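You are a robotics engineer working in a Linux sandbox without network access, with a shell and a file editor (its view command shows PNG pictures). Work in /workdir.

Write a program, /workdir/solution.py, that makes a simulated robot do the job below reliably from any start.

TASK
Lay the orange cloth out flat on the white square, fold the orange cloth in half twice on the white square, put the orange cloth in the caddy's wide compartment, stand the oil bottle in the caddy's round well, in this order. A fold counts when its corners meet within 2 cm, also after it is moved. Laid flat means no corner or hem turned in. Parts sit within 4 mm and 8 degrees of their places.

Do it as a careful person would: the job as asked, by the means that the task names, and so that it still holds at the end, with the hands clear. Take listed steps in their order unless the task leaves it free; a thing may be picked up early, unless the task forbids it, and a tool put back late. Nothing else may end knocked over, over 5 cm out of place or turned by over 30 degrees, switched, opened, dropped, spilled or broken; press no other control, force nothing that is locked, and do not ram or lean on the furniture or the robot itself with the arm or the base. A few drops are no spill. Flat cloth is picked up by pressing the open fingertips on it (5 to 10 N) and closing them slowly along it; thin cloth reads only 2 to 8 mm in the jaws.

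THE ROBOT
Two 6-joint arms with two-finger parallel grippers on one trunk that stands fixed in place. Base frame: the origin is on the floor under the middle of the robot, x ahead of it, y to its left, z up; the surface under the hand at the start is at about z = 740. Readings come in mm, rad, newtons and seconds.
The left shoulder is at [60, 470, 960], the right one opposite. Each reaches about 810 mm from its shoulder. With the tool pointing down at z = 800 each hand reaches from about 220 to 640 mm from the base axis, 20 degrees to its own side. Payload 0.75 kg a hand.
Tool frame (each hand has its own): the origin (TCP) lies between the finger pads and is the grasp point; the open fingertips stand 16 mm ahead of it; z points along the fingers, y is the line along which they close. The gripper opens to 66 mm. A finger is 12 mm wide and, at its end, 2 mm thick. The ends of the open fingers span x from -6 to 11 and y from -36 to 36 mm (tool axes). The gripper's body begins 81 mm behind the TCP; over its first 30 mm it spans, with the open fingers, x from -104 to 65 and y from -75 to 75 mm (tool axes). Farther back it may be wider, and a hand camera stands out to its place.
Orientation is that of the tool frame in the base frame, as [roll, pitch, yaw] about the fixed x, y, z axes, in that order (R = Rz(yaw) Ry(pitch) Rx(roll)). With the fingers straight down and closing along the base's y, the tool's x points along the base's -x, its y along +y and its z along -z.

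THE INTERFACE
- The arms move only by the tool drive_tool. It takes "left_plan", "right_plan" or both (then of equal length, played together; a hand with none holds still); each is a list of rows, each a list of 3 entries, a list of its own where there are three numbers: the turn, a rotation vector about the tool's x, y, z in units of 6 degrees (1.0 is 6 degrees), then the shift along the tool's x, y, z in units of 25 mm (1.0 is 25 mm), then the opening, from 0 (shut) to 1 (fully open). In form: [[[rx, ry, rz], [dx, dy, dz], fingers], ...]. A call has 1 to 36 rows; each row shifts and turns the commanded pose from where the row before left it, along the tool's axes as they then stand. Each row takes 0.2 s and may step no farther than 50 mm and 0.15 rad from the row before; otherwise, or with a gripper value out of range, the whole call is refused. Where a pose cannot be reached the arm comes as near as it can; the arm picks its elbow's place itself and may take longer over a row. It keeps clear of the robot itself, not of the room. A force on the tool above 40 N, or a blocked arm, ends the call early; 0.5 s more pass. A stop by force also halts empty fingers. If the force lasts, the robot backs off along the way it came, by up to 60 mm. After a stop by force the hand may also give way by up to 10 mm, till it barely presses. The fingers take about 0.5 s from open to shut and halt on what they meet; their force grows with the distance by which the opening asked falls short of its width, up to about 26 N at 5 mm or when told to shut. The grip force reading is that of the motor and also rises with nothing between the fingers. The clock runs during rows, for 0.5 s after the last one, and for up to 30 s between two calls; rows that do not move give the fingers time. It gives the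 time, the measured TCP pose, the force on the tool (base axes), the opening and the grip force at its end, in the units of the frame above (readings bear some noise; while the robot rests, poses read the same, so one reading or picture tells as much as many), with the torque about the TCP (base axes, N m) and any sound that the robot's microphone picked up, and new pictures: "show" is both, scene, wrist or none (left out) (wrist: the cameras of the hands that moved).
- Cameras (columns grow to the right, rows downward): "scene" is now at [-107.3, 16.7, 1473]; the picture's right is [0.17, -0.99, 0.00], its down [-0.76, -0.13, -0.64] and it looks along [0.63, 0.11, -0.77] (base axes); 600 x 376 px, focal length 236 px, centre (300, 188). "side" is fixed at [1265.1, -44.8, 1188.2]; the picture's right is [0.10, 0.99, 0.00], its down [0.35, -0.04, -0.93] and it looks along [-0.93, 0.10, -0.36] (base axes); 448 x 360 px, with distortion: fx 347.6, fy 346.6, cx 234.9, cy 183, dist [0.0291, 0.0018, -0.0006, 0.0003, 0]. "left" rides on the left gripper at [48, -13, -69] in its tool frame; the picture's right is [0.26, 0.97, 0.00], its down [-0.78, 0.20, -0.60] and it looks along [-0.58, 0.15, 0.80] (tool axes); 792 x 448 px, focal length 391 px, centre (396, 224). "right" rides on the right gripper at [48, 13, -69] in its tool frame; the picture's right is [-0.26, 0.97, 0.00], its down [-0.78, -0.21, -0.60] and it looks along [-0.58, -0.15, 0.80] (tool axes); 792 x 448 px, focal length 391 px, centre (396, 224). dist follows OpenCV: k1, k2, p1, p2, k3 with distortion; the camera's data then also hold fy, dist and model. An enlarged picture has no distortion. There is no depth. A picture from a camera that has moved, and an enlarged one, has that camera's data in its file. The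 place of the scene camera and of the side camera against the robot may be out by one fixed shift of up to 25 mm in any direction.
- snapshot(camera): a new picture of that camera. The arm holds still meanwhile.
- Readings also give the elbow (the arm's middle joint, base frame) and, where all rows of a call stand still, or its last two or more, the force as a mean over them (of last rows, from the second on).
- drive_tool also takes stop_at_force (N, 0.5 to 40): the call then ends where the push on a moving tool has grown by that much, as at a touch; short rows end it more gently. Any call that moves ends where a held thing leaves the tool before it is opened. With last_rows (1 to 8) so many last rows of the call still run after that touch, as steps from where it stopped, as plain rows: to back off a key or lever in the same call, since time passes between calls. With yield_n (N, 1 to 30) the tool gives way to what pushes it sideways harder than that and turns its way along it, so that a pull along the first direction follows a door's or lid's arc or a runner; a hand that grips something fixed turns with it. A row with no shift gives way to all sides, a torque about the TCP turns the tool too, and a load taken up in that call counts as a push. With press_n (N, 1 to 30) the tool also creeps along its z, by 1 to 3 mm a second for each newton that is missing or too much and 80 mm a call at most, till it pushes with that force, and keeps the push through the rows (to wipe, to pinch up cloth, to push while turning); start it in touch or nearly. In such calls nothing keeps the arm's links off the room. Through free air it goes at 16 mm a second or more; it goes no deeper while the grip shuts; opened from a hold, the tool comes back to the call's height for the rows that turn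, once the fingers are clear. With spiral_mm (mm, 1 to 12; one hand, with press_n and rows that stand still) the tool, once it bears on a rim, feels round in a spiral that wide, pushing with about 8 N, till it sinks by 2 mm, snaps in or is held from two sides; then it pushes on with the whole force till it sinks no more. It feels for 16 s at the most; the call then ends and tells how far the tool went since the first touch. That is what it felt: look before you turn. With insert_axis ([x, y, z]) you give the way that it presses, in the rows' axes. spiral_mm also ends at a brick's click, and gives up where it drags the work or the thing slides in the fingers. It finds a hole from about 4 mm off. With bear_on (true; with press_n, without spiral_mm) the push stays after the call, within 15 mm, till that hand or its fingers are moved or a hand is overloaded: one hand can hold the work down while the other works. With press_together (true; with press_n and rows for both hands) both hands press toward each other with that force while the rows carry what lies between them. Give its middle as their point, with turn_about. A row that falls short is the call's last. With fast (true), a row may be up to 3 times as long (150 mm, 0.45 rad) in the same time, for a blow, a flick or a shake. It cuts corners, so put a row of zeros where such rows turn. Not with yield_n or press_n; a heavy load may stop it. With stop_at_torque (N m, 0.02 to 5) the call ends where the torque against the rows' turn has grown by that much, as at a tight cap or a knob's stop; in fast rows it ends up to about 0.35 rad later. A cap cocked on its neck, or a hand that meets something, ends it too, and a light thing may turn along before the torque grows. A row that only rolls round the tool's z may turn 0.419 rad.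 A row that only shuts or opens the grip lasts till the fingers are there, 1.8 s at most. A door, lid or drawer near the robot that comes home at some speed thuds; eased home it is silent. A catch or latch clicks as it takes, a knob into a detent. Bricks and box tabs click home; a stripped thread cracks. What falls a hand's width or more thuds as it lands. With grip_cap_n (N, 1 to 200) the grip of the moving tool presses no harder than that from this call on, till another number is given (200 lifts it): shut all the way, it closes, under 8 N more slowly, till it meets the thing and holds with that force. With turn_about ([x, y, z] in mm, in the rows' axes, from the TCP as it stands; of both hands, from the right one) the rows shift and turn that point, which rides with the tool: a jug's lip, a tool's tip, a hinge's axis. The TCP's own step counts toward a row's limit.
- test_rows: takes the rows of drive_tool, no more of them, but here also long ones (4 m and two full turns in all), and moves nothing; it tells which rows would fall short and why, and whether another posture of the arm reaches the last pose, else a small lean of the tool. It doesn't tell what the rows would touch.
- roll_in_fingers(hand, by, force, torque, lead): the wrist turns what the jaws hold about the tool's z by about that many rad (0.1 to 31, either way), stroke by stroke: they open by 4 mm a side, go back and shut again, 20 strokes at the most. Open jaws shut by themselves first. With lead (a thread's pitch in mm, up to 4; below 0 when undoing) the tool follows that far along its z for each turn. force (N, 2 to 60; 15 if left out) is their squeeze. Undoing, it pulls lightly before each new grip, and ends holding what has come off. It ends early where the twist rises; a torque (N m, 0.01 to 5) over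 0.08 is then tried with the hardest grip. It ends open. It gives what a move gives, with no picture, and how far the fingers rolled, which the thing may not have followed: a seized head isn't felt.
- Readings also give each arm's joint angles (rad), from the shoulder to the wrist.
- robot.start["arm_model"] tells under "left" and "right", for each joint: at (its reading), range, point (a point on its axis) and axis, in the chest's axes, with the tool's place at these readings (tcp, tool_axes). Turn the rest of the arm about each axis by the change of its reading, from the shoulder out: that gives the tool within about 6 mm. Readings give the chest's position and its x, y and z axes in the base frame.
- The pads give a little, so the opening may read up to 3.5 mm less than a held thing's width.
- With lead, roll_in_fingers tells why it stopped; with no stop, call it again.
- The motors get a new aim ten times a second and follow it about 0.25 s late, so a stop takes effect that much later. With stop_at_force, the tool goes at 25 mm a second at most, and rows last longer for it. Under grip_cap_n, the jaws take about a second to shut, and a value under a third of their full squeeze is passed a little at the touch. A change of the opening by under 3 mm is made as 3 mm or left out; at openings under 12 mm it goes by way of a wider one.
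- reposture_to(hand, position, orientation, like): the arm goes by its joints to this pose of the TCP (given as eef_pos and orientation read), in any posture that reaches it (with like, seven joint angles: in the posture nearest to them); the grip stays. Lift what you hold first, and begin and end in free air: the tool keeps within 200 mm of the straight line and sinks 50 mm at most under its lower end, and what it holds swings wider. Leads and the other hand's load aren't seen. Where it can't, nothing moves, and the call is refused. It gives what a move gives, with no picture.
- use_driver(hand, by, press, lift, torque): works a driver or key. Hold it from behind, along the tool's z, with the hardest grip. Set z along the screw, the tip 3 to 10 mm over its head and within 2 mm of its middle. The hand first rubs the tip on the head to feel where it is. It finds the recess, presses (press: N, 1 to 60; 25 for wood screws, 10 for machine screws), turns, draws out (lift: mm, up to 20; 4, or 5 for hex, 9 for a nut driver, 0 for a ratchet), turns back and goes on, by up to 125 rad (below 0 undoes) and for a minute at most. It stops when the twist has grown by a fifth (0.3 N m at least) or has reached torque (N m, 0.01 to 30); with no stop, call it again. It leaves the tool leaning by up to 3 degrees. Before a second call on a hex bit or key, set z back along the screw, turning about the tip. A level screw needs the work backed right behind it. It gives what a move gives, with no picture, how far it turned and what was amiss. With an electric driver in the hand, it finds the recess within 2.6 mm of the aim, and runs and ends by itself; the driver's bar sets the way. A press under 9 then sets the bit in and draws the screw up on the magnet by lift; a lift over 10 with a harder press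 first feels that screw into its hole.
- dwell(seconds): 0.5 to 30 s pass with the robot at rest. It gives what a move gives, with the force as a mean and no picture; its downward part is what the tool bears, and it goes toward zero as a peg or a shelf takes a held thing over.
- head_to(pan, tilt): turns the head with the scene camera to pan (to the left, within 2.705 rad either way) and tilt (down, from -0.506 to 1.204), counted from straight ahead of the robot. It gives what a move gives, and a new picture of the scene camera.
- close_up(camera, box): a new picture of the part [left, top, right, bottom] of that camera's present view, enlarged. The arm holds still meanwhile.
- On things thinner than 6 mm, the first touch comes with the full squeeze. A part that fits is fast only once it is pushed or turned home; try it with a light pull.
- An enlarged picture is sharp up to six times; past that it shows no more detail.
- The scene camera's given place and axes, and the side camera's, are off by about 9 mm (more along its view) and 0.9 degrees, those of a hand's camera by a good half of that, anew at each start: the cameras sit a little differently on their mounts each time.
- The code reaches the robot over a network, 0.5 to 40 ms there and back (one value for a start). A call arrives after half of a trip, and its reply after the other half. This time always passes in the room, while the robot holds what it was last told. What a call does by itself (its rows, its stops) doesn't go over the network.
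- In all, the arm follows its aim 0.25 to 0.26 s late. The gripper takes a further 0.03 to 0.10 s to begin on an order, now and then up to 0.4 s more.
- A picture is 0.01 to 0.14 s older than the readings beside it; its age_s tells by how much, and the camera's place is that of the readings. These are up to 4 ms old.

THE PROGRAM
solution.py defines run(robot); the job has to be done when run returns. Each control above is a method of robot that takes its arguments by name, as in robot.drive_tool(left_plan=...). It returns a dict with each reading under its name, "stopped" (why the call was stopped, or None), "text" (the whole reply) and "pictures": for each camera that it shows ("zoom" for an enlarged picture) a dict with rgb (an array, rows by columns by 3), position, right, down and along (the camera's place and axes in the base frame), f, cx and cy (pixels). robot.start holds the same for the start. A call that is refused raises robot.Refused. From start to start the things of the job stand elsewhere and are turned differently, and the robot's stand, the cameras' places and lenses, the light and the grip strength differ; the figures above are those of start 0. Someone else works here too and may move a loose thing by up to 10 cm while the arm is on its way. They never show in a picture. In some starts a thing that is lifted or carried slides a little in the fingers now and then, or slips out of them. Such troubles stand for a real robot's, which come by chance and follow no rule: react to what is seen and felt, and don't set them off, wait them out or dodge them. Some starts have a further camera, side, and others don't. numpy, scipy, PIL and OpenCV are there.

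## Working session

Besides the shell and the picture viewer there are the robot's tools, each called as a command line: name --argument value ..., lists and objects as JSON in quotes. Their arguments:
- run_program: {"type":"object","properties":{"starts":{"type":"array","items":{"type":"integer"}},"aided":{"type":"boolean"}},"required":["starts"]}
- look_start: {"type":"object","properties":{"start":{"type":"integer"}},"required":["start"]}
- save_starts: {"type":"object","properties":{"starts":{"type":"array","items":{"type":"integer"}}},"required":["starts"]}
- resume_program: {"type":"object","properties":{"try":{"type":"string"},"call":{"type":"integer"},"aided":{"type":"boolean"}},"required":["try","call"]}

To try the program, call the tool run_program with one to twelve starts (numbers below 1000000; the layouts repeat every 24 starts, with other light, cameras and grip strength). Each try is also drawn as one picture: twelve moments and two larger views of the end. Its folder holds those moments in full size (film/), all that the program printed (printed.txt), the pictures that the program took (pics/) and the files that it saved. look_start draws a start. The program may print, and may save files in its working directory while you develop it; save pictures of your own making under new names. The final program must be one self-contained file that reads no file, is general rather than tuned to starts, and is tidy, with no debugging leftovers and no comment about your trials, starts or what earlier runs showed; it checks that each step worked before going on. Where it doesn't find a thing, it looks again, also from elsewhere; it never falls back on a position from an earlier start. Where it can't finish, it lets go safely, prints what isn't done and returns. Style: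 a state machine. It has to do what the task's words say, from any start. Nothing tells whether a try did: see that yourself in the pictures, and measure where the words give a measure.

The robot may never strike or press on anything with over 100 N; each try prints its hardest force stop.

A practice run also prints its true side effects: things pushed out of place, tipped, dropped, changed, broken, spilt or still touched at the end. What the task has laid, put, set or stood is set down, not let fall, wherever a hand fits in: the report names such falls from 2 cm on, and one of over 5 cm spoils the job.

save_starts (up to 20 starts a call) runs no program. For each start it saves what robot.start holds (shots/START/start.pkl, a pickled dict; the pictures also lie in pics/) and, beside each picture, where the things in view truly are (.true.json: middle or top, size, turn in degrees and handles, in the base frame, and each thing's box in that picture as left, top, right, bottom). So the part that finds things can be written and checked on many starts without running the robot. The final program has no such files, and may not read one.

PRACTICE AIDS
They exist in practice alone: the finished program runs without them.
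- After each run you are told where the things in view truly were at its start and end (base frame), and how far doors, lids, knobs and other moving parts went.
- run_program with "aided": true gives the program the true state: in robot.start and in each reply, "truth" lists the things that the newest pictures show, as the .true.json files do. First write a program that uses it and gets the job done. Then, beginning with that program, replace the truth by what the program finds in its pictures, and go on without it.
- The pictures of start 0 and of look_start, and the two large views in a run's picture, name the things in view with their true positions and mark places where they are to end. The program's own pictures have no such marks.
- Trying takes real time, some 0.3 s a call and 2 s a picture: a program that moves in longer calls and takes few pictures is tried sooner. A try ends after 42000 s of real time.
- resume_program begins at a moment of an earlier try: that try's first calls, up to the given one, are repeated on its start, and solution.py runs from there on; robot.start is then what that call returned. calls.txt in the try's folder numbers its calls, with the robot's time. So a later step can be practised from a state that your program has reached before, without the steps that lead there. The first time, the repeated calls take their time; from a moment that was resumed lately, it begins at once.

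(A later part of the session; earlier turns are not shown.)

```bash
cd /workdir; cat src/job_look.py src/job_fold.py src/job_bottle.py src/main.py; cat src/r38.py src/r28.py; cat build.sh final.sh
```

```text
# ---------------------------------------------------------------- the job

NEAR, FAR = (3, 0), (2, 1)  # the corners for the left and the right hand
TIME_LIMIT = 1500.0  # seconds
TURNED_IN = 9.5  # a corner that looks cut off by more is folded
CURLED = 4.3  # a near corner that looks cut off by more points up


class Job:
    """A state machine: each state is a method that acts, checks the outcome and gives the next state, or None."""

    STEPS = ("lay the cloth flat on the square", "fold it in half twice", "put it in the caddy", "stand the bottle in the well")
    HEAD_POSES = ((0.0, 0.85), (-0.25, 0.95), (0.25, 0.75))

    def __init__(self, robot):
        self.robot = robot
        self.arms = Arms(robot)
        self.eyes = Eyes(robot, self.arms)
        self.handler = Handler(self.arms)
        self.done = [False] * len(self.STEPS)
        self.spent = collections.Counter()
        self.random = np.random.default_rng(0)
        self.square, self.view, self.cloth = None, None, None
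        self.well, self.caddy_yaw, self.grip = None, 0.0, None
        self.just_held, self.flaps, self.cuts = [], [], None
        self.spine_end, self.inset = None, 0.0

    def run(self):
        state = self.find_square
        while state and (self.arms.last["time_s"] < TIME_LIMIT or self.done[1]):
            try:
                state = state()
            except self.robot.Refused:
                state = self.start_over if self.spend("refusal", 3) else None
        try:
            self.free_hands()
            self.step_aside()
            self.park(["right"])
        except self.robot.Refused:
            print("Not done: take the hands clear")
        for step, done in zip(self.STEPS, self.done):
            if not done:
                print("Not done:", step)

    def spend(self, what, most):
        """Counts an attempt; False once there have been too many."""
        self.spent[what] += 1
        return self.spent[what] <= most

    def free_hands(self):
        if self.grip:
            self.leave_bottle()
        if self.handler.held:
            self.handler.let_go(list(self.handler.held))

    def start_over(self):
        for hand in HANDS:
            self.arms.take_over(hand)
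        self.free_hands()
        return self.find_square if self.square is None else self.take_bottle if self.done[2] else self.survey

    # ------------------------------------------------------------ moving about and looking

    def park(self, hands=HANDS, wide=True):
        """Lifts the hands and takes them to the sides, out of the scene camera's way."""
        paths = {}
        for hand in hands:
            tip, axes = self.arms.aim(hand)
            place = np.array([340.0, 470.0 * SIDE[hand], 1010.0])
            if not wide:
                place = np.array([np.clip(tip[0], 330.0, 520.0), self.square[1] + 250.0 * SIDE[hand], 900.0])
                place[1] = SIDE[hand] * max(SIDE[hand] * place[1], 230.0)
            if norm(tip - place) > 30:
                paths[hand] = [(raised(tip, max(tip[2], 840.0)), axes), (place, attitude(-0.3 * SIDE[hand]), 36.0)]
        if paths:
            self.arms.move(paths, speed=240)

    def step_aside(self):
        """Takes the left hand out of the view of the caddy and the bottle."""
        tip, axes = self.arms.aim("left")
        place = np.array([290.0, 610.0, 1030.0])
        if norm(tip - place) > 30:
            self.arms.move({"left": [(raised(tip, max(tip[2], 930.0)), axes), (place, attitude(0.5))]}, speed=240)

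    def find_square(self):
        """Finds the white square, and from the hands' pictures of it how the arms and cameras truly sit."""
        self.park()
        self.eyes.turn_head(*self.HEAD_POSES[self.spent["square"]])
        middle = rough_square(self.eyes.scene(raised(rectangle(np.array([520.0, 20.0]), (680, 800)), TABLE)))
        if middle is not None:
            scene = self.eyes.scene(raised(rectangle(middle, SQUARE + 130), TABLE))
            self.square = self.eyes.calibrate(middle, scene, self.shots_around(middle))
        if self.square is not None:
            return self.take_tip
        return self.find_square if self.spend("square", len(self.HEAD_POSES) - 1) else None

    def shots_around(self, middle):
        shots = {hand: [] for hand in HANDS}
        for around, distance, height in ((1.6, 370, 260), (2.4, 270, 330), (1.4, 250, 280), (1.8, 220, 180)):
            paths = {}
            for hand in HANDS:
                tip = raised(middle + distance * heading(SIDE[hand] * around), TABLE + height + 20 * self.spent["square"])
                tip[0] = np.clip(tip[0], 290.0, 560.0)
                toward = middle - tip[:2]
                paths[hand] = [(tip, attitude(bearing(toward), np.arctan2(norm(toward), height) - 0.42), FULL_OPEN)]
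            self.arms.move(paths, speed=240)
            self.arms.rest(HANDS, show="wrist")
            for hand in HANDS:
                shots[hand].append(self.eyes.raw_wrist(hand))
        return shots

    def see_cloth(self):
        zone = rectangle(self.square + [0, -170], (680, 820))
        outline = orange_outline(self.eyes.scene(raised(zone, TABLE)), self.square)
        if outline is not None:
            low, high = outline.points.min(0), outline.points.max(0)
            zone = rectangle((low + high) / 2, np.maximum(high - low + 70, (200, 460)))
            self.view = self.eyes.scene(raised(zone, TABLE))
            outline = orange_outline(self.view, self.square) or outline
        self.cloth = outline
        return outline

    def look_down(self, hand, place, back, z, tilt):
        """A hand's picture from above a place."""
        yaw = radial(hand, place)
        spot, tip = place - back * heading(yaw), self.arms.aim(hand)[0]
        height = max(z, TABLE + BOTTLE_HEIGHT + 45)
        self.arms.move({hand: [(raised(tip, max(tip[2], height)),),
                               (raised(spot, height), attitude(yaw, tilt), FULL_OPEN), (raised(spot, z),)]})
        self.arms.rest([hand], show="wrist")
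        return self.eyes.wrist(hand)

    def caddy_views(self):
        """Pictures of the caddy and the bottle: the scene camera's, and as long as more are wanted, the left hand's."""
        self.step_aside()
        yield self.see_caddy()
        for offset in ((20, 420), (100, 300), (-60, 560)):
            view = self.look_down("left", self.square + offset, 0.0, TABLE + 300, 0.55)
            self.note_caddy(view)
            yield view
        self.step_aside()

    def see_caddy(self):
        view = self.eyes.scene(raised(rectangle(self.square + [20, 420], (520, 560)), CADDY_TOP))
        self.note_caddy(view)
        return view

    def note_caddy(self, view):
        """Finds the well and the caddy's heading; a well that is hidden keeps its last place."""
        well = find_well(view, self.square + [100, 330], 140)
        if well is not None:
            self.well, self.caddy_yaw = well, caddy_yaw(view, well)

    def find_caddy(self):
        return any(self.well is not None for _ in self.caddy_views())

    def on_table(self, pinch):
        offset = pinch.middle - self.square
        return bool(pinch.stance) and offset[0] > 14 - TABLE_FRONT and offset[1] > 14 - TABLE_RIGHT

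    # ------------------------------------------------------------ states that fold the cloth and put it away

    def fold_once(self):
        """Lifted by the middles of its side hems, the cloth hangs in half; it is laid down so, spine first."""
        arms, corners = self.arms, Sheet(self.cloth).corners
        pinches = []
        for hand, near, far in (("left", 3, 2), ("right", 0, 1)):
            middle = (corners[near] + corners[far]) / 2
            pinches.append(Pinch.along_hem(hand, middle, corners[far] - corners[near], self.cloth.middle - middle, 11.0, 40.0, True))
        if not all(map(self.on_table, pinches)):
            return self.take_hem
        if pinches[0].yaw < 0:
            pinches[0].face_about()  # the left hand needs half a turn to the right for the second fold
        if not self.handler.pinch(pinches):
            self.handler.let_go(HANDS)
            return self.survey
        self.inset = self.cloth.depth(arms.pose("left")[0])
        span = norm(arms.pose("left")[0] - arms.pose("right")[0])
        room = (SQUARE - np.mean(Sheet(self.cloth).sides[1::2])) / 2 - 8
        end = np.array([max(self.square[0] - 166, 345.0 if self.square[1] > -30 else 0.0),
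                        self.square[1] + np.clip(60 - self.square[1], -room, room)])
        if not self.handler.lay(end + [200, 0], end, 132.0, span + 2, ease=4.0):
            self.handler.let_go(HANDS)
            return self.survey
        self.spine_end = arms.pose("right")[0][:2]
        self.handler.let_go(["right"], sweep=(-22.0, 0.0))
        return self.fold_twice

    def fold_twice(self):
        """The left hand, which has kept its hold, folds the strip's left half onto the right one."""
        self.park(["right"])
        sheet = Sheet(self.cloth) if self.see_cloth() else None
        start = self.arms.pose("left")[0][:2]
        along = unit(self.spine_end - start)
        edge = sheet and crossing((start, along), (sheet.corners[0], unit(sheet.corners[1] - sheet.corners[0])))
        if edge is None or norm(edge - self.spine_end) > 35 or not 125 < sheet.sides[0] < 175:
            self.handler.let_go(["left"])
            return self.survey
        self.handler.fan(edge + turned([7.0 - self.inset, -2.0], bearing(along)))
        return self.check_quarter

    def check_quarter(self):
        self.step_aside()
        if self.see_cloth() is None:
            return self.survey
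        sides = Sheet(self.cloth).sides
        if sides.min() < 130 or sides.max() > 185:
            return self.survey
        self.done[1] = True
        return self.take_spine

    def take_spine(self):
        """The left hand takes the middle of the last fold, which faces the caddy and wraps all the layers."""
        if not self.find_caddy() or not self.spend("spine", 8):
            return None
        corners = Sheet(self.cloth).corners
        if not self.handler.scoop(corners[2:].mean(0), turned(unit(corners[2] - corners[3]), -np.pi / 2), 8.0):
            self.handler.slip_off(["left"])
            return self.check_quarter
        return self.stow_cloth

    def stow_cloth(self):
        """Trailing behind the hand, the folded cloth slides over the caddy's wall and sinks into the compartment.

        The hand rights itself on the way, since a leaning gripper would reach as far as the bottle.
        """
        arms = self.arms
        tip, axes = arms.aim("left")
        arms.move({"left": [(raised(tip[:2] - 22 * unit(axes[:2, 2]), TABLE + 38),)]}, speed=110)
        middle, way = self.well - WELL_TO_COMPARTMENT * heading(self.caddy_yaw), heading(self.caddy_yaw + np.pi / 2)
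        path = ((-175, 75, SCOOP_LEAN), (-40, 75, 0.6), (20, 62, 0.3), (62, 34, 0.08))
        self.handler.put_down({"left": [(raised(middle + gone * way, TABLE + height), leant(attitude(self.caddy_yaw), -way, lean))
                                        for gone, height, lean in path]}, 110)
        self.handler.let_go(["left"], floor=CADDY_FLOOR + 6)
        return self.check_stowed

    def check_stowed(self):
        """A quarter that covers the middle of the compartment's floor lies within its walls."""
        self.step_aside()
        if self.see_cloth():
            return self.check_quarter
        if len(covered_floor(self.see_caddy(), self.well, self.caddy_yaw)) < 6:
            return self.survey
        self.done[2] = True
        return self.take_bottle

    # ------------------------------------------------------------ states that stand the bottle in the well

    def see_bottle(self):
        """The bottle's foot, wherever it stands upright; or None."""
        for view in self.caddy_views():
            for floor, around, reach in ((TABLE, self.square + [40, 480], 220), (CADDY_TOP, self.well, 110)):
                place = find_bottle(view, around, reach, floor)
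                if place is not None:
                    return raised(place, floor)
        return None

    def take_bottle(self):
        foot = self.see_bottle() if self.spend("bottle", 8) else None
        if foot is None:
            return None
        yaw = radial("left", self.well)
        stance = level_attitude("left", raised(self.well + 12 * heading(yaw), 870), yaw)
        tilt = max(0.18, stance[1] if stance else 0.6)
        well = find_well(self.look_down("left", self.well, 38, CADDY_TOP + 78, tilt), self.well, 25)
        if well is None:
            return self.take_bottle
        view = self.look_down("left", foot[:2], 12, foot[2] + BOTTLE_HEIGHT + 34, tilt)
        place = find_bottle(view, foot[:2], 40, foot[2], False)
        if place is None:
            return self.take_bottle
        outward = raised(heading(radial("left", place)), 0.0)
        grip = raised(place, foot[2] + 60) + 2 * outward
        self.arms.move({"left": [(grip + 45 * UP - 8 * outward,), (grip,), (None, None, 46.0), (None, None, 0.0), (None,)]},
                       speed=120)
        tip, axes = self.arms.pose("left")
        self.grip = BottleGrip(axes.T @ (raised(place, foot[2]) - tip) * [1, 0, 1], tilt, well - self.well)
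        self.spent["insertion"] = 0
        return self.carry_bottle if self.holds_bottle() else self.leave_bottle

    def holds_bottle(self):
        return abs(self.arms.width("left") - BOTTLE + 2) < 4

    def move_bottle(self, feet, speed):
        """Takes the held bottle's foot through (place, lean) pairs. True if it is still in the jaws."""
        path = [self.grip.pose(foot, lean) for foot, lean in feet]
        return self.arms.move({"left": path}, speed=speed, through_slips=False) and self.holds_bottle()

    def watch_grip(self):
        """Allows for a bottle that the hand's camera shows to have slid down in the jaws."""
        self.arms.rest(["left"], show="wrist")
        tip, axes = self.arms.pose("left")
        slide = bottle_slide(self.eyes.wrist("left"), self.grip.foot(tip, axes))
        if slide is not None and slide > 4:
            self.grip.offset = self.grip.offset - axes.T @ (slide * UP)

    def beside_caddy(self, foot):
        """The place on the table from which the way to the well is shortest."""
        local = turned(foot[:2] - self.well, -self.caddy_yaw)
        return self.well + turned([-10.0, (1 if local[1] > -60 else -1) * (COMPARTMENT[1] / 2 + 55)], self.caddy_yaw)

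    def carry_bottle(self):
        """Low round the caddy to the side of the well, then up and over it."""
        foot = self.grip.foot(*self.arms.pose("left"))
        low, side = max(foot[2], TABLE) + 14, self.beside_caddy(foot)
        if abs(turned(foot[:2] - self.well, -self.caddy_yaw)[1]) < COMPARTMENT[1] / 2 + 25:
            side = foot[:2]
        if not self.move_bottle([(raised(foot, low), 0.0), (raised(side, low), 0.0)], 55):
            return self.leave_bottle
        before = self.well
        self.see_caddy()
        if norm(self.well - before) < 2.5:
            self.well = before
        over = raised(self.well + self.grip.well_error, CADDY_TOP + 18)
        for place in (raised(side, over[2]), over):
            if not self.move_bottle([(place, 0.0)], 55):
                return self.leave_bottle
            self.watch_grip()
        return self.insert_bottle

    def insert_bottle(self):
        """The leaning bottle dips its edge into the well, which centres it; then it is righted and lowered."""
        rim = raised(self.well + self.grip.well_error, CADDY_TOP)
        outward = raised(heading(radial("left", rim)), 0.0)

        def dipped(lean, depth, beyond):
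            return rim + beyond * outward + (BOTTLE / 2 * np.sin(lean) - depth) * UP, lean

        if not self.move_bottle([dipped(0.3, -6.0, 3.0)], 60):
            return self.leave_bottle
        rim = rim - np.clip(self.arms.miss("left"), -3, 3)
        self.move_bottle([dipped(0.3, 5.0, 2.0), dipped(0.3, 7.0, -1.0)], 20)
        self.move_bottle([dipped(lean, depth, -2.0) for lean, depth in ((0.24, 7.5), (0.18, 8.0), (0.12, 9.0), (0.06, 10.0))]
                         + [dipped(0.0, 11.0, 0.0)], 20)
        if self.arms.miss("left")[2] < 6:
            self.move_bottle([dipped(0.0, CADDY_TOP - CADDY_FLOOR + 1.0, 0.0)], 35)
        if not self.holds_bottle() or self.grip.foot(*self.arms.pose("left"))[2] < CADDY_TOP - 12:
            return self.leave_bottle
        self.move_bottle([dipped(0.0, -18.0, 0.0)], 60)
        self.watch_grip()
        if self.spend("insertion", 2):
            self.grip.well_error = self.grip.well_error + turned([2.5, 0.0], 2.4 * self.spent["insertion"])
            return self.insert_bottle
        side = self.beside_caddy(rim)
        self.move_bottle([dipped(0.0, -25.0, 0.0), (raised(side, CADDY_TOP + 25), 0.0)], 55)
        return self.leave_bottle

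    def leave_bottle(self):
        """Sets down what is still held where it is, opens the hand and lifts it clear."""
        arms = self.arms
        if arms.width("left") > 15 and self.grip.foot(*arms.pose("left"))[2] > CADDY_FLOOR + 4:
            arms.move({"left": [(raised(arms.aim("left")[0], TABLE + 56),)]}, speed=25, stop_at_force=12)
        tip, axes = arms.pose("left")
        arms.move({"left": [(tip, axes), (None, None, 48.0), (None, None, FULL_OPEN), (None,)]})
        self.grip = None
        arms.move({"left": [(tip - 45 * axes[:, 2],), (raised(tip - 45 * axes[:, 2], tip[2] + 110),)]}, speed=120)
        return self.check_bottle

    def check_bottle(self):
        """The cap has to stand over the well, at the height of a bottle on the well's floor."""
        self.step_aside()
        view = self.eyes.scene(raised(rectangle(self.well + [50, 0], (330, 300)), CADDY_TOP))
        self.done[3] = find_bottle(view, self.well, 12, CADDY_FLOOR, False) is not None
        return None if self.done[3] else self.take_bottle


def run(robot):
    Job(robot).run()
def run(robot):
    J = begin(robot, Dev); A = J.arms; J.tag='x'
    for pair in (NEAR, (2, 3), (0, 1)):
        J.park(wide=False); sh = Sheet(J.see_cloth()); l, r = (sh.tips[k] for k in pair)
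        ps = [Pinch.at_tip("left", l, r.place), Pinch.at_tip("right", r, l.place)]
        if not all(map(J.on_table, ps)): print('NO', pair); continue
        print('PAIR', pair); J.handler.pinch(ps); J.lay_away()
    J.park(wide=False); J.see_cloth(); J.tug()
def rel(J, tag):
    if not J.t or not hasattr(J, 'ids'): return
    C = TC(J); print('REL', tag, {n: (C[k] - C[J.ids['Br']]).round().astype(int).tolist() for n, k in J.ids.items() if n != 'Br'}, 'max', int(max(norm(C[i] - C[j]) for i in range(4) for j in range(i))))
class Exp(Dev):
    def fold_once(self):
        C = TC(self); r = np.argsort(C[:, 1])[:2]; l = np.argsort(C[:, 1])[2:]; r = r[np.argsort(C[r, 0])]; l = l[np.argsort(C[l, 0])]
        self.ids = dict(Br=r[0], Tr=r[1], Tl=l[1], Bl=l[0]); return super().fold_once()
    def spread(self):
        super().spread(); rel(self, self.tag)
    def fold_twice(self):
        self.tag = 'check_half'; return super().fold_twice()
    def check_quarter(self):
        s = super().check_quarter()
        if self.cloth is not None:
            sh = Sheet(self.cloth); self.zoom('quarter_z', sh.middle, (200, 230))
        return s
def run(robot):
    J = begin(robot, Exp); A = J.arms; state = J.survey if getattr(robot, "flat", False) else J.take_tip
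    while state and (A.last['time_s'] < 400 or J.done[0]):
        state = step(J, state)
    print('END', state, A.last['time_s'], J.done)
#!/bin/sh
cd /workdir; cat src/base.py src/vision.py src/cloth.py src/things.py src/handling.py src/grip.py src/job_look.py src/job_flat.py src/job_fold.py src/job_bottle.py src/exp_common.py src/e4.py "$@" > solution.py; python3 -m py_compile solution.py
#!/bin/sh
cd /workdir; cat src/base.py src/vision.py src/cloth.py src/things.py src/handling.py src/grip.py src/job_look.py src/job_flat.py src/job_fold.py src/job_bottle.py src/main.py > solution.py; python3 -m py_compile solution.py
```

```bash
cd /workdir; sed -n 8,62p src/handling.py; cat src/cloth.py; cat src/e4.py src/exp_common.py
```

```text
class Pinch:
    """Where a hand is to pinch: the outer finger's spot, the way from it to the inner finger, and the opening.

    The inner finger stays put while the jaws shut, unless the pinch is centred. Partner is the other hand's place,
    and thickness is what the jaws read at least when they have a good hold.
    """

    def __init__(self, hand, outer, inward, opening, centred=False, partner=None, stance=None, thickness=1.45):
        self.hand, self.opening, self.centred, self.thickness = hand, opening, centred, thickness
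        self.middle = outer + unit(inward) * opening / 2
        outward = heading(radial(hand, self.middle))
        utmost = self.middle + outward * (6.0 + max(0.0, outward @ unit(inward)) * opening / 2 * (not centred))
        self.stance = stance or level_attitude(hand, raised(utmost, TABLE), bearing(inward) + np.pi / 2, partner)
        if self.middle[0] < STAND_FRONT + 7 + 0.1 * abs(self.middle[1] - SHOULDER[hand][1]):
            self.stance = None
        if self.stance:
            self.yaw, self.tilt = self.stance
            self.axes = attitude(self.yaw, self.tilt)
            self.sign = np.sign(self.axes[:2, 1] @ inward)
            self.line = self.sign * self.axes[:2, 1]
            self.askew = abs(float(cross2(self.line, unit(inward))))

    @classmethod
    def at_tip(cls, hand, tip, partner=None, opening=30.0):
        """A small bite of a tip, along its middle line; a larger one would crease it for good."""
        return cls(hand, tip.place - 2.0 * tip.inward, tip.inward, opening, partner=partner)

    @classmethod
    def along_hem(cls, hand, place, along, inside, inset, opening, centred=False):
        """A pleat across a hem, with both fingers on the cloth even where the jaws can't be set parallel to it."""
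        across = turned(unit(along), np.pi / 2)
        across *= np.sign(across @ inside)
        pinch = cls(hand, place - opening / 2 * unit(along) + inset * across, along, opening, centred)
        if pinch.stance:
            pinch.middle = pinch.middle + across * max(0.0, pinch.askew * opening / 2 - 2.0)
        return pinch

    def touch(self):
        """The tool's tip when the fingers touch down."""
        pad = np.clip(2.5 + 20 * self.tilt, -4.0, 9.0)
        return raised(self.middle - pad * self.axes[:2, 0], touch_height(self.axes))

    def face_about(self):
        """The same pinch with the hand turned by half a turn."""
        self.yaw, self.tilt, self.sign = wrapped(self.yaw + np.pi), -self.tilt, -self.sign
        self.axes = attitude(self.yaw, self.tilt)

    def rolled(self, angle):
        """The axes with the outer finger raised by this angle."""
        return spin(angle * raised(turned(self.line, np.pi / 2), 0.0)) @ self.axes

    def widen(self, more):
        self.opening += more


# ---------------------------------------------------------------- the cloth's outline

def fitted_line(points):
    direction, point = cv2.fitLine(points.astype(np.float32), cv2.DIST_HUBER, 2, 0.01, 0.01).reshape(2, 2).astype(float)
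    return point, direction


def crossing(first, second, least=0.5):
    """Where two lines (point, direction) cross, or None if they are nearly parallel."""
    (p, a), (q, b) = first, second
    return p + a * cross2(q - p, b) / cross2(a, b) if abs(cross2(a, b)) > least else None


class Outline:
    """The cloth's silhouette on the table, counter-clockwise in steps of 2 mm, with its tips."""

    STEP = 2.0

    def __init__(self, points):
        if np.sum(cross2(points, np.roll(points, -1, 0))) < 0:
            points = points[::-1]
        closed = np.vstack([points, points[:1]])
        run = np.concatenate([[0], np.cumsum(np.linalg.norm(np.diff(closed, axis=0), axis=1))])
        marks = np.arange(0, run[-1], self.STEP)
        self.points = np.column_stack([np.interp(marks, run, closed[:, k]) for k in (0, 1)])
        self.contour = self.points.astype(np.float32)
        moments = cv2.moments(self.contour)
        self.area = moments["m00"]
        self.middle = np.array([moments["m10"], moments["m01"]]) / max(self.area, 1.0)
        self.tips = self.find_tips()

    def depth(self, point):
        """How far inside the outline a point lies."""
        return cv2.pointPolygonTest(self.contour, (float(point[0]), float(point[1])), True)

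    def edge_from(self, index, way):
        """A point on the edge that leaves this place, the edge's direction and how far it runs straight."""
        ahead = self.points[(index + way * np.arange(min(170, len(self.points) // 2))) % len(self.points)]
        run = 10
        while run < len(ahead) - 1:
            chord = unit(ahead[run + 1] - ahead[2])
            if np.abs(cross2(ahead[2:run + 1] - ahead[2], chord)).max() > 2.5 + 0.02 * run:
                break
            run += 1
        part = ahead[3:int(np.clip(0.7 * run, 10, 25))]
        direction = np.linalg.svd(part - part.mean(0))[2][0]
        return part.mean(0), direction * np.sign(direction @ (part[-1] - part[0])), run * self.STEP

    def find_tips(self):
        if len(self.points) < 60:
            return []
        before, after = self.points - np.roll(self.points, 8, 0), np.roll(self.points, -8, 0) - self.points
        bend = np.arctan2(cross2(before, after), np.sum(before * after, 1))
        bend = ndimage.gaussian_filter1d(bend, 1.0, mode="wrap")
        tips = []
        for index in np.flatnonzero((bend == ndimage.maximum_filter1d(bend, 13, mode="wrap")) & (bend > 0.4)):
            (p, a, run_a), (q, b, run_b) = self.edge_from(index, 1), self.edge_from(index, -1)
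            angle = np.arctan2(cross2(a, b), a @ b) % (2 * np.pi)
            place = self.points[index]
            if 0.3 < angle < 2.6:
                meeting = p + a * cross2(q - p, b) / cross2(a, b)
                place = place + (meeting - place) * min(1.0, 4.0 / (norm(meeting - place) + 1e-9))
                tips.append(Tip(place, turned(a, angle / 2), angle, (run_a, run_b), norm(meeting - self.points[index])))
        return tips

    def corner_near(self, place):
        """Where the edges beside a corner would meet if nothing were turned in."""
        index = int(np.argmin(np.linalg.norm(self.points - place, axis=1)))
        corner = crossing(*(fitted_line(self.points[(index + way * np.arange(15, 45)) % len(self.points)]) for way in (1, -1)))
        return corner if corner is not None and norm(corner - place) < 25 else place

    def cut_at(self, corner, inward):
        """How deep a corner is cut off: by the gap to where it should be, and by how blunt it is."""
        near = self.points[np.linalg.norm(self.points - corner, axis=1) < 90] - corner
        if len(near) < 5:
            return 90.0, 90.0
        along, across = near @ inward, cross2(inward, near)
        return along.min(), np.ptp(across[along < along.min() + 7]) / 2 - 6

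    def farthest(self, scores):
        """The tip at the point with the highest score, or a blunt stand-in for one."""
        place = self.points[np.argmax(scores)]
        near = [tip for tip in self.tips if norm(tip.place - place) < 14]
        return max(near, key=lambda tip: tip.cornerness) if near else Tip(place, unit(self.middle - place))


class Sheet:
    """An outline taken as four-sided. Corners run near right, far right, far left, near left."""

    def __init__(self, outline):
        points = outline.points
        box = cv2.boxPoints(cv2.minAreaRect(outline.contour))
        yaw = wrapped(bearing(box[1] - box[0]), np.pi / 2)
        scores = [points @ heading(yaw + (k - 1.5) * np.pi / 2) for k in range(4)]
        self.tips = [outline.farthest(score) for score in scores]
        ends = [int(np.argmax(score)) for score in scores]
        lines, self.waviness = [], []
        for first, last in zip(ends, ends[1:] + ends[:1]):
            side = np.roll(points, -first, 0)[:max((last - first) % len(points), 6)]
            side = side[len(side) // 6:-(len(side) // 6)]
            lines.append(fitted_line(side))
            self.waviness.append(float(np.abs(cross2(side - lines[-1][0], lines[-1][1])).max()))
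        frame = [crossing(line, before) for line, before in zip(lines, lines[-1:] + lines[:-1])]
        frame = np.array([points[end] if corner is None else corner for corner, end in zip(frame, ends)])
        self.fill = outline.area / max(cv2.contourArea(frame.astype(np.float32)), 1.0)
        self.corners = np.array([outline.corner_near(corner) for corner in frame])
        edges = np.roll(self.corners, -1, 0) - self.corners
        self.sides = np.linalg.norm(edges, axis=1)
        self.inward = [unit(unit(ahead) - unit(behind)) for ahead, behind in zip(edges, np.roll(edges, 1, 0))]
        self.skews = np.abs(np.sum(edges * np.roll(edges, 1, 0), 1)) / (self.sides * np.roll(self.sides, 1) + 1e-9)
        self.gaps, bluntness = np.array([outline.cut_at(*pair) for pair in zip(self.corners, self.inward)]).T
        self.cuts = np.maximum(bluntness, self.gaps - 3.5)
        self.middle = self.corners.mean(0)
        self.yaw = bearing(edges[0] - edges[2] + turned(edges[1] - edges[3], -np.pi / 2))


class Tip:
    """A convex bend of the outline."""

    def __init__(self, place, inward, angle=2.4, runs=(0, 0), bluntness=10.0):
        self.place, self.inward, self.angle = place, inward, angle
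        # Where a fold crosses a hem the outline is obtuse, so a sharper tip is likely one of the cloth's corners.
        self.cornerness = float(np.interp(np.degrees(angle), [20, 45, 80, 96, 110], [0.5, 0.75, 1.0, 1.0, 0.05])
                                * np.interp(min(runs), [20, 45], [0.6, 1.0])
                                * np.interp(bluntness * np.sin(angle / 2), [3, 10], [1.0, 0.5]))


def corner_odds(view, outline, tip):
    """The log odds that a tip of crumpled cloth is a corner: it is sharp, sticks out and lies too flat to cast a shadow.

    Tips on the far side are often just the crests of folds.
    """
    light = np.log(view.rgb[..., 0] + 6)
    beside = np.array([tip.place + run * turned(tip.inward, way * tip.angle / 2) + 3.5 * turned(tip.inward, way * (tip.angle + np.pi) / 2)
                       for run in range(2, 26, 2) for way in (1, -1)])
    close, clear = (sample(light, view.project(raised(points, TABLE)))
                    for points in (beside, beside + 1.2 * (beside - tip.place - 10 * tip.inward)))
    shadow = np.clip(np.median(clear) - np.percentile(close, 20), 0.0, 0.6)
    prominence = norm(tip.place - outline.middle) / np.linalg.norm(outline.points - outline.middle, axis=1).max()
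    return (1.75 * prominence + tip.inward @ [1.6, -1.0] - 5.7 * max(tip.angle - 1.66, 0.0)
            + 0.57 * outline.depth(tip.place) - 3.2 * shadow)


def orange_outline(view, square, z=TABLE + 1.5, left_limit=SQUARE / 2 + 28):
    """The largest orange patch on the table to the right of the caddy, or None."""
    rgb = cv2.GaussianBlur(view.rgb, (0, 0), 0.7)
    pixels = np.stack(np.indices(rgb.shape[:2])[::-1], -1)
    offset = view.on_plane(pixels, z) - square
    table = (offset[..., 0] > -TABLE_FRONT - 12) & (offset[..., 0] < 380) & (offset[..., 1] > -TABLE_RIGHT - 5) & (offset[..., 1] < left_limit)
    logs = np.log(rgb + 6)
    red, yellow, light = logs[..., 0] - logs[..., 1], logs[..., 0] - logs[..., 2], logs[..., 0]
    from_square = np.abs(offset).max(-1) - SQUARE / 2
    bare = table & (from_square > 10) & view.clear_of_stand(pixels)
    if bare.sum() < 500:
        return None
    bare &= np.abs(yellow - np.percentile(yellow[bare], 35)) < 0.12
    red, yellow, light = (value - np.median(value[bare]) for value in (red, yellow, light))
    orange = np.maximum(red / 0.075, yellow / 0.26)
    core = table & (orange > 1.3) & (light > -0.3)
    if core.sum() < 100:
        return None
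    shadow = np.interp(-light, [0.15, 0.5, 1.0], [0.0, 1.8, 4.0])
    level = np.median(orange[core])
    mask = table & (orange > np.where(from_square < -2, 0.12 * level - 0.3 + 0.5 * shadow, min(1.0, 0.38 * level) + shadow))
    mask = cv2.morphologyEx(mask.astype(np.uint8), cv2.MORPH_CLOSE, np.ones((3, 3)))
    labels, count = ndimage.label(cv2.morphologyEx(mask, cv2.MORPH_OPEN, np.ones((2, 2)), anchor=(0, 0)))
    if not count:
        return None
    patch = labels == 1 + np.argmax(np.bincount(labels[core], minlength=count + 1)[1:])
    patch = (ndimage.binary_dilation(patch, iterations=2) & (mask > 0)).astype(np.uint8)
    patch = cv2.morphologyEx(patch, cv2.MORPH_CLOSE, cv2.getStructuringElement(cv2.MORPH_ELLIPSE, (13, 13)))
    contour = max(cv2.findContours(patch, cv2.RETR_EXTERNAL, cv2.CHAIN_APPROX_NONE)[0], key=len)
    points = view.on_plane(ndimage.gaussian_filter1d(contour[:, 0].astype(float), 1.0, axis=0, mode="wrap"), z)
    if len(points) < 60:
        return None
    outline = Outline(points)
    return outline if outline.area > 0.08 * CLOTH ** 2 else None

import inspect
def chain(n=2):
    names = [f.function for f in inspect.stack(0)[2:9] if f.function not in ('move', 'play', 'rest', 'step', 'run', '<dictcomp>', 'wrapped_put')]
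    return '<'.join(names[:n])
class Dev(Job):
    n = 0; tag = ''; t = None; dS = np.zeros(2)
    def __init__(self, robot):
        super().__init__(robot); A = self.arms; H = self.handler; play = A.play; put = H.put_down
        def logged(tracks, **k):
            ok = play(tracks, **k); who = chain()
            if not who.startswith(('park', 'shots', 'step_aside', 'let_go')) or not ok:
                print(f"  {who:24s}{'' if ok else ' CUT'} t={A.last['time_s']:.1f}" + ''.join(f" | {h[0]} {A.pose(h)[0]} lag{A.miss(h)} F{np.round(A.last[h + '_contact_force']).astype(int)} w{A.width(h)}" for h in tracks))
            return ok
        def wrapped_put(*a, **k):
            self.hang(); return put(*a, **k)
        pinch = H.pinch
        def logged_pinch(ps, **k):
            C = TC(self) if self.t else None
            print('  PINCH', [(p.hand[0], p.middle.round().tolist(), 'yaw %.2f tilt %.2f askew %.2f op %d' % (p.yaw, p.tilt, p.askew, p.opening), C is not None and int(np.linalg.norm(C[:, :2] - (p.middle - p.line * (p.opening / 2 - 2)), axis=1).min())) for p in ps])
            return pinch(ps, **k)
        A.play, H.put_down, H.pinch = logged, wrapped_put, logged_pinch
    def hang(self):
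        A = self.arms; hs = [h for h in HANDS if h in self.handler.held]
        if not hs: return
        P = np.mean([A.pose(h)[0] for h in hs], 0); z = P[2]
        v = self.eyes.scene(np.vstack([raised(rectangle(P, (240, 380)), TABLE), raised(rectangle(P, (60, 380)), z + 30)]))
        self.t = truth(self.robot.seen); self.keep('hang', v, None, self.t)
        if self.t: print('   hand->corners', {h: np.linalg.norm(TC(self) - A.pose(h)[0], axis=1).round().astype(int).tolist() for h in hs})
    def see_cloth(self):
        o = super().see_cloth(); self.t = truth(self.robot.seen)
        self.keep(self.tag, self.view, o, self.t)
        if o is not None and (o.area > .7 * 9e4 or self.tag.startswith('check')):
            s = Sheet(o); print('   sheet sides', s.sides, 'fill %.3f' % s.fill, 'gaps', s.gaps, 'cuts', s.cuts, 'wav', np.array(s.waviness), 'yaw %.2f' % s.yaw, 'mid', s.middle - self.square)
        if self.t and self.tag.startswith('check'): self.spread()
        return o
    def spread(self):
        C = TC(self); print('   SPREAD', self.tag, sorted(int(norm(C[i] - C[j])) for i in range(4) for j in range(i)))
    def see_caddy(self):
        v = super().see_caddy(); self.keep('caddy_' + self.tag, v, None, truth(self.robot.seen))
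        if self.well is not None: print('   well', self.well - self.square, 'yaw %.2f' % self.caddy_yaw, 'covered', len(covered_floor(v, self.well, self.caddy_yaw)))
        return v
    def watch_grip(self):
        o = self.grip.offset; super().watch_grip(); v = self.eyes.wrist('left'); foot = self.grip.foot(*self.arms.pose('left')); b = truth(self.arms.last, 'oil bottle')
        print('   GRIP foot', foot, 'changed', self.grip.offset - o, 'slide', bottle_slide(v, foot), b and {k: b[k] for k in b if k in ('top', 'middle', 'centre')}); self.keep('grip', v, None, None)
    def check_stowed(self):
        s = super().check_stowed(); self.look_caddy(); return s
    def look_caddy(self):
        M = self.well - WELL_TO_COMPARTMENT * heading(self.caddy_yaw)
        v = self.eyes.scene(raised(rectangle(M, (280, 300)), 760)); self.t = truth(self.robot.seen); self.keep('stowed', v, None, self.t); self.spread()
    def keep(self, tag, v, o, t):
        self.n += 1
        print('LOOK', self.n, tag, 'area %.2f' % (o.area / 9e4) if o else None, t and np.array(t['own_corners']).astype(int).tolist(), t and (t['lies_open'], t['top_z']), 'real %d' % (time.time() - T0))
        pickle.dump(dict(rgb=v.rgb.astype(np.uint8), position=v.position, right=v.axes[:, 0], down=v.axes[:, 1], along=v.axes[:, 2], f=v.f, cx=v.centre[0] + .5, cy=v.centre[1] + .5, square=self.square, truth=t, hands={h: (*self.arms.pose(h), self.arms.width(h)) for h in HANDS}, dS=self.dS, well=self.well, caddy_yaw=self.caddy_yaw), open(f'v{self.n:02d}_{tag}.pkl', 'wb'))
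        im = np.ascontiguousarray(v.rgb.astype(np.uint8)[..., ::-1])
        if o:
            cv2.polylines(im, [v.project(raised(o.points, 741.5)).round().astype(np.int32)], True, (255, 0, 0), 1)
            for p in o.tips:
                u = v.project(raised(p.place, 741.5)).astype(int); cv2.putText(im, '%d/%.1f' % (np.degrees(p.angle), p.cornerness), tuple(u), 0, .4, (0, 90, 0), 1)
        if t:
            for k, c in enumerate(t['own_corners']):
                cv2.circle(im, tuple(v.project(np.array(c) + np.r_[self.dS, 0]).astype(int)), 3, (0, 0, 255), -1)
        cv2.imwrite(f'a{self.n:02d}_{tag}.jpg', im)
    def zoom(self, tag, P, r):
        v = self.eyes.scene(raised(rectangle(P, r), TABLE)); self.keep(tag, v, None, self.t)
    def wrist_view(self, tag, hand):
        self.arms.rest([hand], show='wrist'); self.keep(tag, self.eyes.wrist(hand), None, self.t)

class Spy:
    def __init__(self, robot):
        self.r = robot; self.start = robot.start; self.Refused = robot.Refused; self.seen = robot.start; self.calls = 0
    def __getattr__(self, name):
        def call(**k):
            r = getattr(self.r, name)(**k); self.calls += 1
            if name == 'close_up' or r.get('pictures'): self.seen = r
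            if r.get('stopped') or 'out of reach' in r['text']: print('  STOP', name, r.get('stopped'), [l for l in r['text'].split('\n') if 'out of reach' in l])
            for l in r['text'].split('\n'):
                if 'sound' in l or 'hear' in l or 'microphone' in l: print('  SOUND', l)
            return r
        return call

def begin(robot, cls=Dev):
    J = cls(Spy(robot)); A = J.arms; state = J.find_square
    while state == J.find_square: state = step(J, state)
    S = J.square; t = truth(robot.start, 'white square')
    J.dS = S - np.array(t['top'][:2]) if t else np.zeros(2); print('dS', J.dS)
    print('STATE', dict(square=S.tolist(), dS=J.dS.tolist(), offsets={h: A.offsets[h].round(5).tolist() for h in HANDS}, mount={h: J.eyes.mount[h].round(5).tolist() for h in HANDS}, pos=J.eyes.whole.position.tolist(), axes=J.eyes.whole.axes.tolist()))
    J.var = int(round(robot.start['left_eef_pos'][0] * 10))
    return J

def TC(J): return np.array(J.t['own_corners']) + np.r_[J.dS, 0]
def step(J, state):
    J.tag = state.__name__; print('##', J.tag, J.arms.last['time_s'], 'call', J.robot.calls); return state()

def restore(robot, st, cls=Dev):
    J = cls(Spy(robot)); A = J.arms
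    J.square, J.dS = np.array(st['square']), np.array(st['dS'])
    for h in HANDS:
        A.offsets[h] = np.array(st['offsets'][h]); J.eyes.mount[h] = np.array(st['mount'][h]); A.aims[h] = A.pose(h)
    J.eyes.whole = View(robot.snapshot(camera='scene')['pictures']['scene']).placed(np.array(st['pos']), np.array(st['axes']))
    J.var = 0
    return J

import time, pickle, builtins
_LOG = open('log.txt', 'w')
def print(*a):
    builtins.print(*a, file=_LOG, flush=True)
T0 = time.time()
np.set_printoptions(precision=1, suppress=True, linewidth=200)
def log(A, tag):
    s = f"{tag:10s} t={A.last['time_s']:.1f} real={time.time()-T0:.0f}"
    for h in HANDS:
        s += f" | {h[0]} aim{A.aim[h][0]} got{A.read(h)[0]} F{A.force(h)} w{A.width(h)}"
    print(s)
def truth(r, name='orange cloth'):
    for t in r.get('truth') or []:
        if t['name'] == name: return t
def proj(c, P):
    d = np.asarray(P, float) - c['position']
    return np.stack([c['cx'] + c['f'] * (d @ c['right']) / (d @ c['along']), c['cy'] + c['f'] * (d @ c['down']) / (d @ c['along'])], -1)
def zoom(robot, name, cam, P, r):
    uv = proj(cam, P); k = cam['f'] * r / ((np.asarray(P) - cam['position']) @ cam['along'])
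    H, W = cam['rgb'].shape[:2]
    rep = robot.close_up(camera=name, box=[int(max(0, uv[0] - k)), int(max(0, uv[1] - k)), int(min(W, uv[0] + k)), int(min(H, uv[1] + k))])
    t = truth(rep)
    if t: print('   cloth', t.get('own_corners'), t.get('lies_open'), t.get('top_z'), {k: v for k, v in t.items() if k not in ('own_corners','lies_open','top_z','name','corners')})
    return rep
```

```bash
cd /workdir; ls sur; cat sur/mock.py; for s in 1 2 3 4 5; do echo "== $s"; grep -n -E "MOCK|PAIR|NO " sur/out$s/log.txt | head -20; done
```

```text
a.py
b.py
f1.py
f1a.txt
mock.py
out0
out1
out2
out3
out4
out5
rec.py
sur.py
t0.py
t1.py
# local mock of the robot interface (my own stand-in physics), for smoke tests only
import sys, os; sys.path.insert(0,'/workdir/sur')
from rec import *
Z=np.array([0,0,740.])
class Refused(Exception): pass
class Mock:
    Refused=Refused
    def __init__(m,seed,S=None,flat=False):
        rng=m.rng=np.random.default_rng(seed); m.S=np.array(S or [(450,60),(500,10),(500,110),(400,10),(600,10),(500,-90),(550,60)][seed%7],float)
        s=m.s=Sim(tc=.01,n=14,young=3e3,visc=1.5,mu=.8,mut=.8)
        if not flat: heap(s,rng)
        to=m.S if flat else np.array([m.S[0]-40,m.S[1]-370]); s.d.qpos.reshape(-1,3)[:,:2]+=(to-s.P[:,:2].mean(0))/1000; mujoco.mj_forward(s.m,s.d)
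        m.t=0; m.idle=0; m.cmd={h:(np.array([300+rng.uniform(0,30),SIDE[h]*200,1050.]),attitude()) for h in HANDS}; m.w={h:66. for h in HANDS}; m.held={h:False for h in HANDS}; m.open={h:[] for h in HANDS}
        m.pan,m.tilt=0,.85; m.start=m.reply({'scene':m.scene()}); m.calls=0
    def scene(m,box=(0,0,600,376)):
        t=m.tilt; l,tp,r,b=box; k=min(600/(r-l),376/(b-tp)); W,H=int((r-l)*k),int((b-tp)*k)
        return m.render(np.array([-107,0,1473.]),np.array([0,-1,0.]),np.array([-np.sin(t),0,-np.cos(t)]),np.array([np.cos(t),0,-np.sin(t)]),236*k,(300-l)*k,(188-tp)*k,W,H)
    def wrist(m,h):
        p,R=m.cmd[h]; g=SIDE[h]; B=np.array([[.26*g,.97,0],[-.78,.2*g,-.6],[-.58,.15*g,.8]]); u,_,v=np.linalg.svd(B); B=u@v@R.T
        return m.render(p+R@[48,-13*g,-69],*B,391,396,224,792,448)
    def render(m,pos,right,down,along,f,cx,cy,W,H):
        B=np.array([right,down,along]); im=np.full((H,W,3),120,np.uint8)
        def poly(P,c,n=1):
            P=np.concatenate([np.linspace(a,b,n,endpoint=False) for a,b in zip(P,np.roll(P,-1,0))]) if n>1 else P
            Q=(P-pos)@B.T; Q=Q[Q[:,2]>15]
            if len(Q)>2: cv2.fillConvexPoly(im,cv2.convexHull(((Q[:,:2]/Q[:,2:]*f+[cx-.5,cy-.5])*8).astype(np.int32)),c,cv2.LINE_AA,3)
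        poly(raised(rectangle(m.S+[30,60],(760,1300)),740),(160,135,110),30); poly(raised(rectangle(m.S,380),740),(195,195,195),30)
        P=m.s.P+Z; T=P[m.s.tri]; n=np.cross(T[:,1]-T[:,0],T[:,2]-T[:,0]); n=np.abs(n[:,2])/np.linalg.norm(n,axis=1)
        for k in np.argsort(-np.linalg.norm(T.mean(1)-pos,axis=1)): poly(T[k],(np.array([175,115,50])*(.75+.25*n[k])).tolist())
        poly(raised(rectangle(np.array([50,0.]),(244,1200)),833),(60,60,70),30)
        return dict(rgb=im,position=pos,right=right,down=down,along=along,f=f,cx=cx,cy=cy)
    def reply(m,pics=None,text=''):
        r=dict(time_s=m.t,stopped=None,text=text,pictures=pics or {})
        for h in HANDS:
            p,R=m.cmd[h]; p=p+max(0,740.5+9*norm(R[:2,2])-(p+16*R[:,2])[2])*UP
            r.update({h+'_eef_pos':p.tolist(),h+'_orientation':Rotation.from_matrix(R).as_euler('xyz').tolist(),h+'_contact_force':[0,0,0],h+'_grip_width':max(m.w[h],2.*m.held[h]),h+'_grip_force':0,h+'_joint angles':[0]*7})
        r['truth']=[dict(name='orange cloth',own_corners=(m.s.corners()+Z).round().tolist(),lies_open=round(outline(m.s).area/9e4,2) if pics else 0,top_z=round(m.s.P[:,2].max()+740)),dict(name='white square',top=[*m.S,740])]
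        return r
    def tip(m,h): p,R=m.cmd[h]; t=p+16*R[:,2]-Z; t[2]=max(t[2],1); return t
    def step(m,T):
        m.t+=T; g={h[0]:(m.tip(h)+m.off[h],) for h in HANDS if m.held[h]}; m.idle=0 if g else m.idle+T
        if m.idle<1: m.s.go(T,**g)
    off={}
    def drive_tool(m,left_plan=None,right_plan=None,show=None,fast=False,**o):
        plans={h:p for h,p in (('left',left_plan),('right',right_plan)) if p is not None}; n={len(p) for p in plans.values()}; text=''; m.calls+=1
        assert len(n)==1 and 1<=min(n)<=36
        for k in range(min(n)):
            for h,p in plans.items():
                r,d,f=p[k]; r=np.radians(6)*np.array(r); d=25*np.array(d); assert 0<=f<=1 and norm(r)<=.15*(1+2*fast) and norm(d)<=50*(1+2*fast)
                P,R=m.cmd[h]; P,R=P+R@d,R@spin(r); tip=P+16*R[:,2]
                if extension(h,tip,R)>596: text='out of reach'; print('MOCK out of reach',h,tip.round()); break
                if abs(wrist_bend(h,tip,R))<.12: print('MOCK singular',h,tip.round())
                m.cmd[h]=(P,R); w=f*66
                if w>12: m.open[h]=(m.open[h]+[(m.tip(h),w)] if w<m.w[h] else [(m.tip(h),w)])[-5:]
                if w<8 and m.w[h]>=8:
                    c,ww=m.open[h][0] if m.open[h] else (m.tip(h),20); q=(m.s.P-raised(c,m.tip(h)[2]))@R; cost=np.maximum(np.abs(q[:,0])/13,np.abs(q[:,1])/(ww/2+5))+(q[:,2]>14)*9+(q[:,2]<-60)*9
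                    idx=np.flatnonzero(cost<max(1,min(cost.min()+.01,1.4)))
                    if len(idx):
                        m.s.grab(h[0],idx); m.held[h]=True; m.off[h]=2*UP; E=m.s.e0+'lr'.index(h[0])*m.s.n**2+idx; m.s.m.eq_data[E,3:6]*=.5
                if w>=8 and m.held[h]: m.s.drop(h[0]); m.held[h]=False
                m.w[h]=w
            if text: break
            m.step(.2)
        m.step(.5)
        return m.reply({h:m.wrist(h) for h in plans} if show=='wrist' else None,text)
    def reposture_to(m,**k): return m.reply()
    def dwell(m,seconds): m.step(seconds); return m.reply()
    def head_to(m,pan,tilt): m.tilt=tilt; return m.reply({'scene':m.scene()})
    def snapshot(m,camera): return m.reply({camera:m.scene() if camera=='scene' else m.wrist(camera)})
    def close_up(m,camera,box): return m.reply({'zoom':m.scene(box)})
if __name__=='__main__':
    import importlib.util
    seed=int(sys.argv[1]); d=f'/workdir/sur/out{seed}'; os.system(f'rm -rf {d}; mkdir -p {d}'); os.chdir(d)
    spec=importlib.util.spec_from_file_location('sol','/workdir/solution.py'); sol=importlib.util.module_from_spec(spec); spec.loader.exec_module(sol)
    m=Mock(seed,flat='flat' in sys.argv); m.flat='flat' in sys.argv
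    def find_square(J): J.park(); J.eyes.turn_head(0,.85); J.square=m.S.copy(); return J.take_tip
    sol.joint_lag=lambda *a:np.zeros(6)
    def sc(J): J.well=m.S+[101.5,330]; return J.eyes.scene(raised(rectangle(m.S+[20,420],(520,560)),780))
    sol.Job.see_caddy=sc; sol.Job.find_square=find_square; sol.run(m); print('done',seed,m.t,m.calls)
== 1
6:PAIR (3, 0)
19:PAIR (2, 3)
33:PAIR (0, 1)
== 2
6:PAIR (3, 0)
20:NO (2, 3)
23:NO (0, 1)
== 3
6:PAIR (3, 0)
19:PAIR (2, 3)
32:PAIR (0, 1)
== 4
6:PAIR (3, 0)
20:PAIR (2, 3)
34:PAIR (0, 1)
== 5
6:PAIR (3, 0)
21:PAIR (2, 3)
35:NO (0, 1)
```

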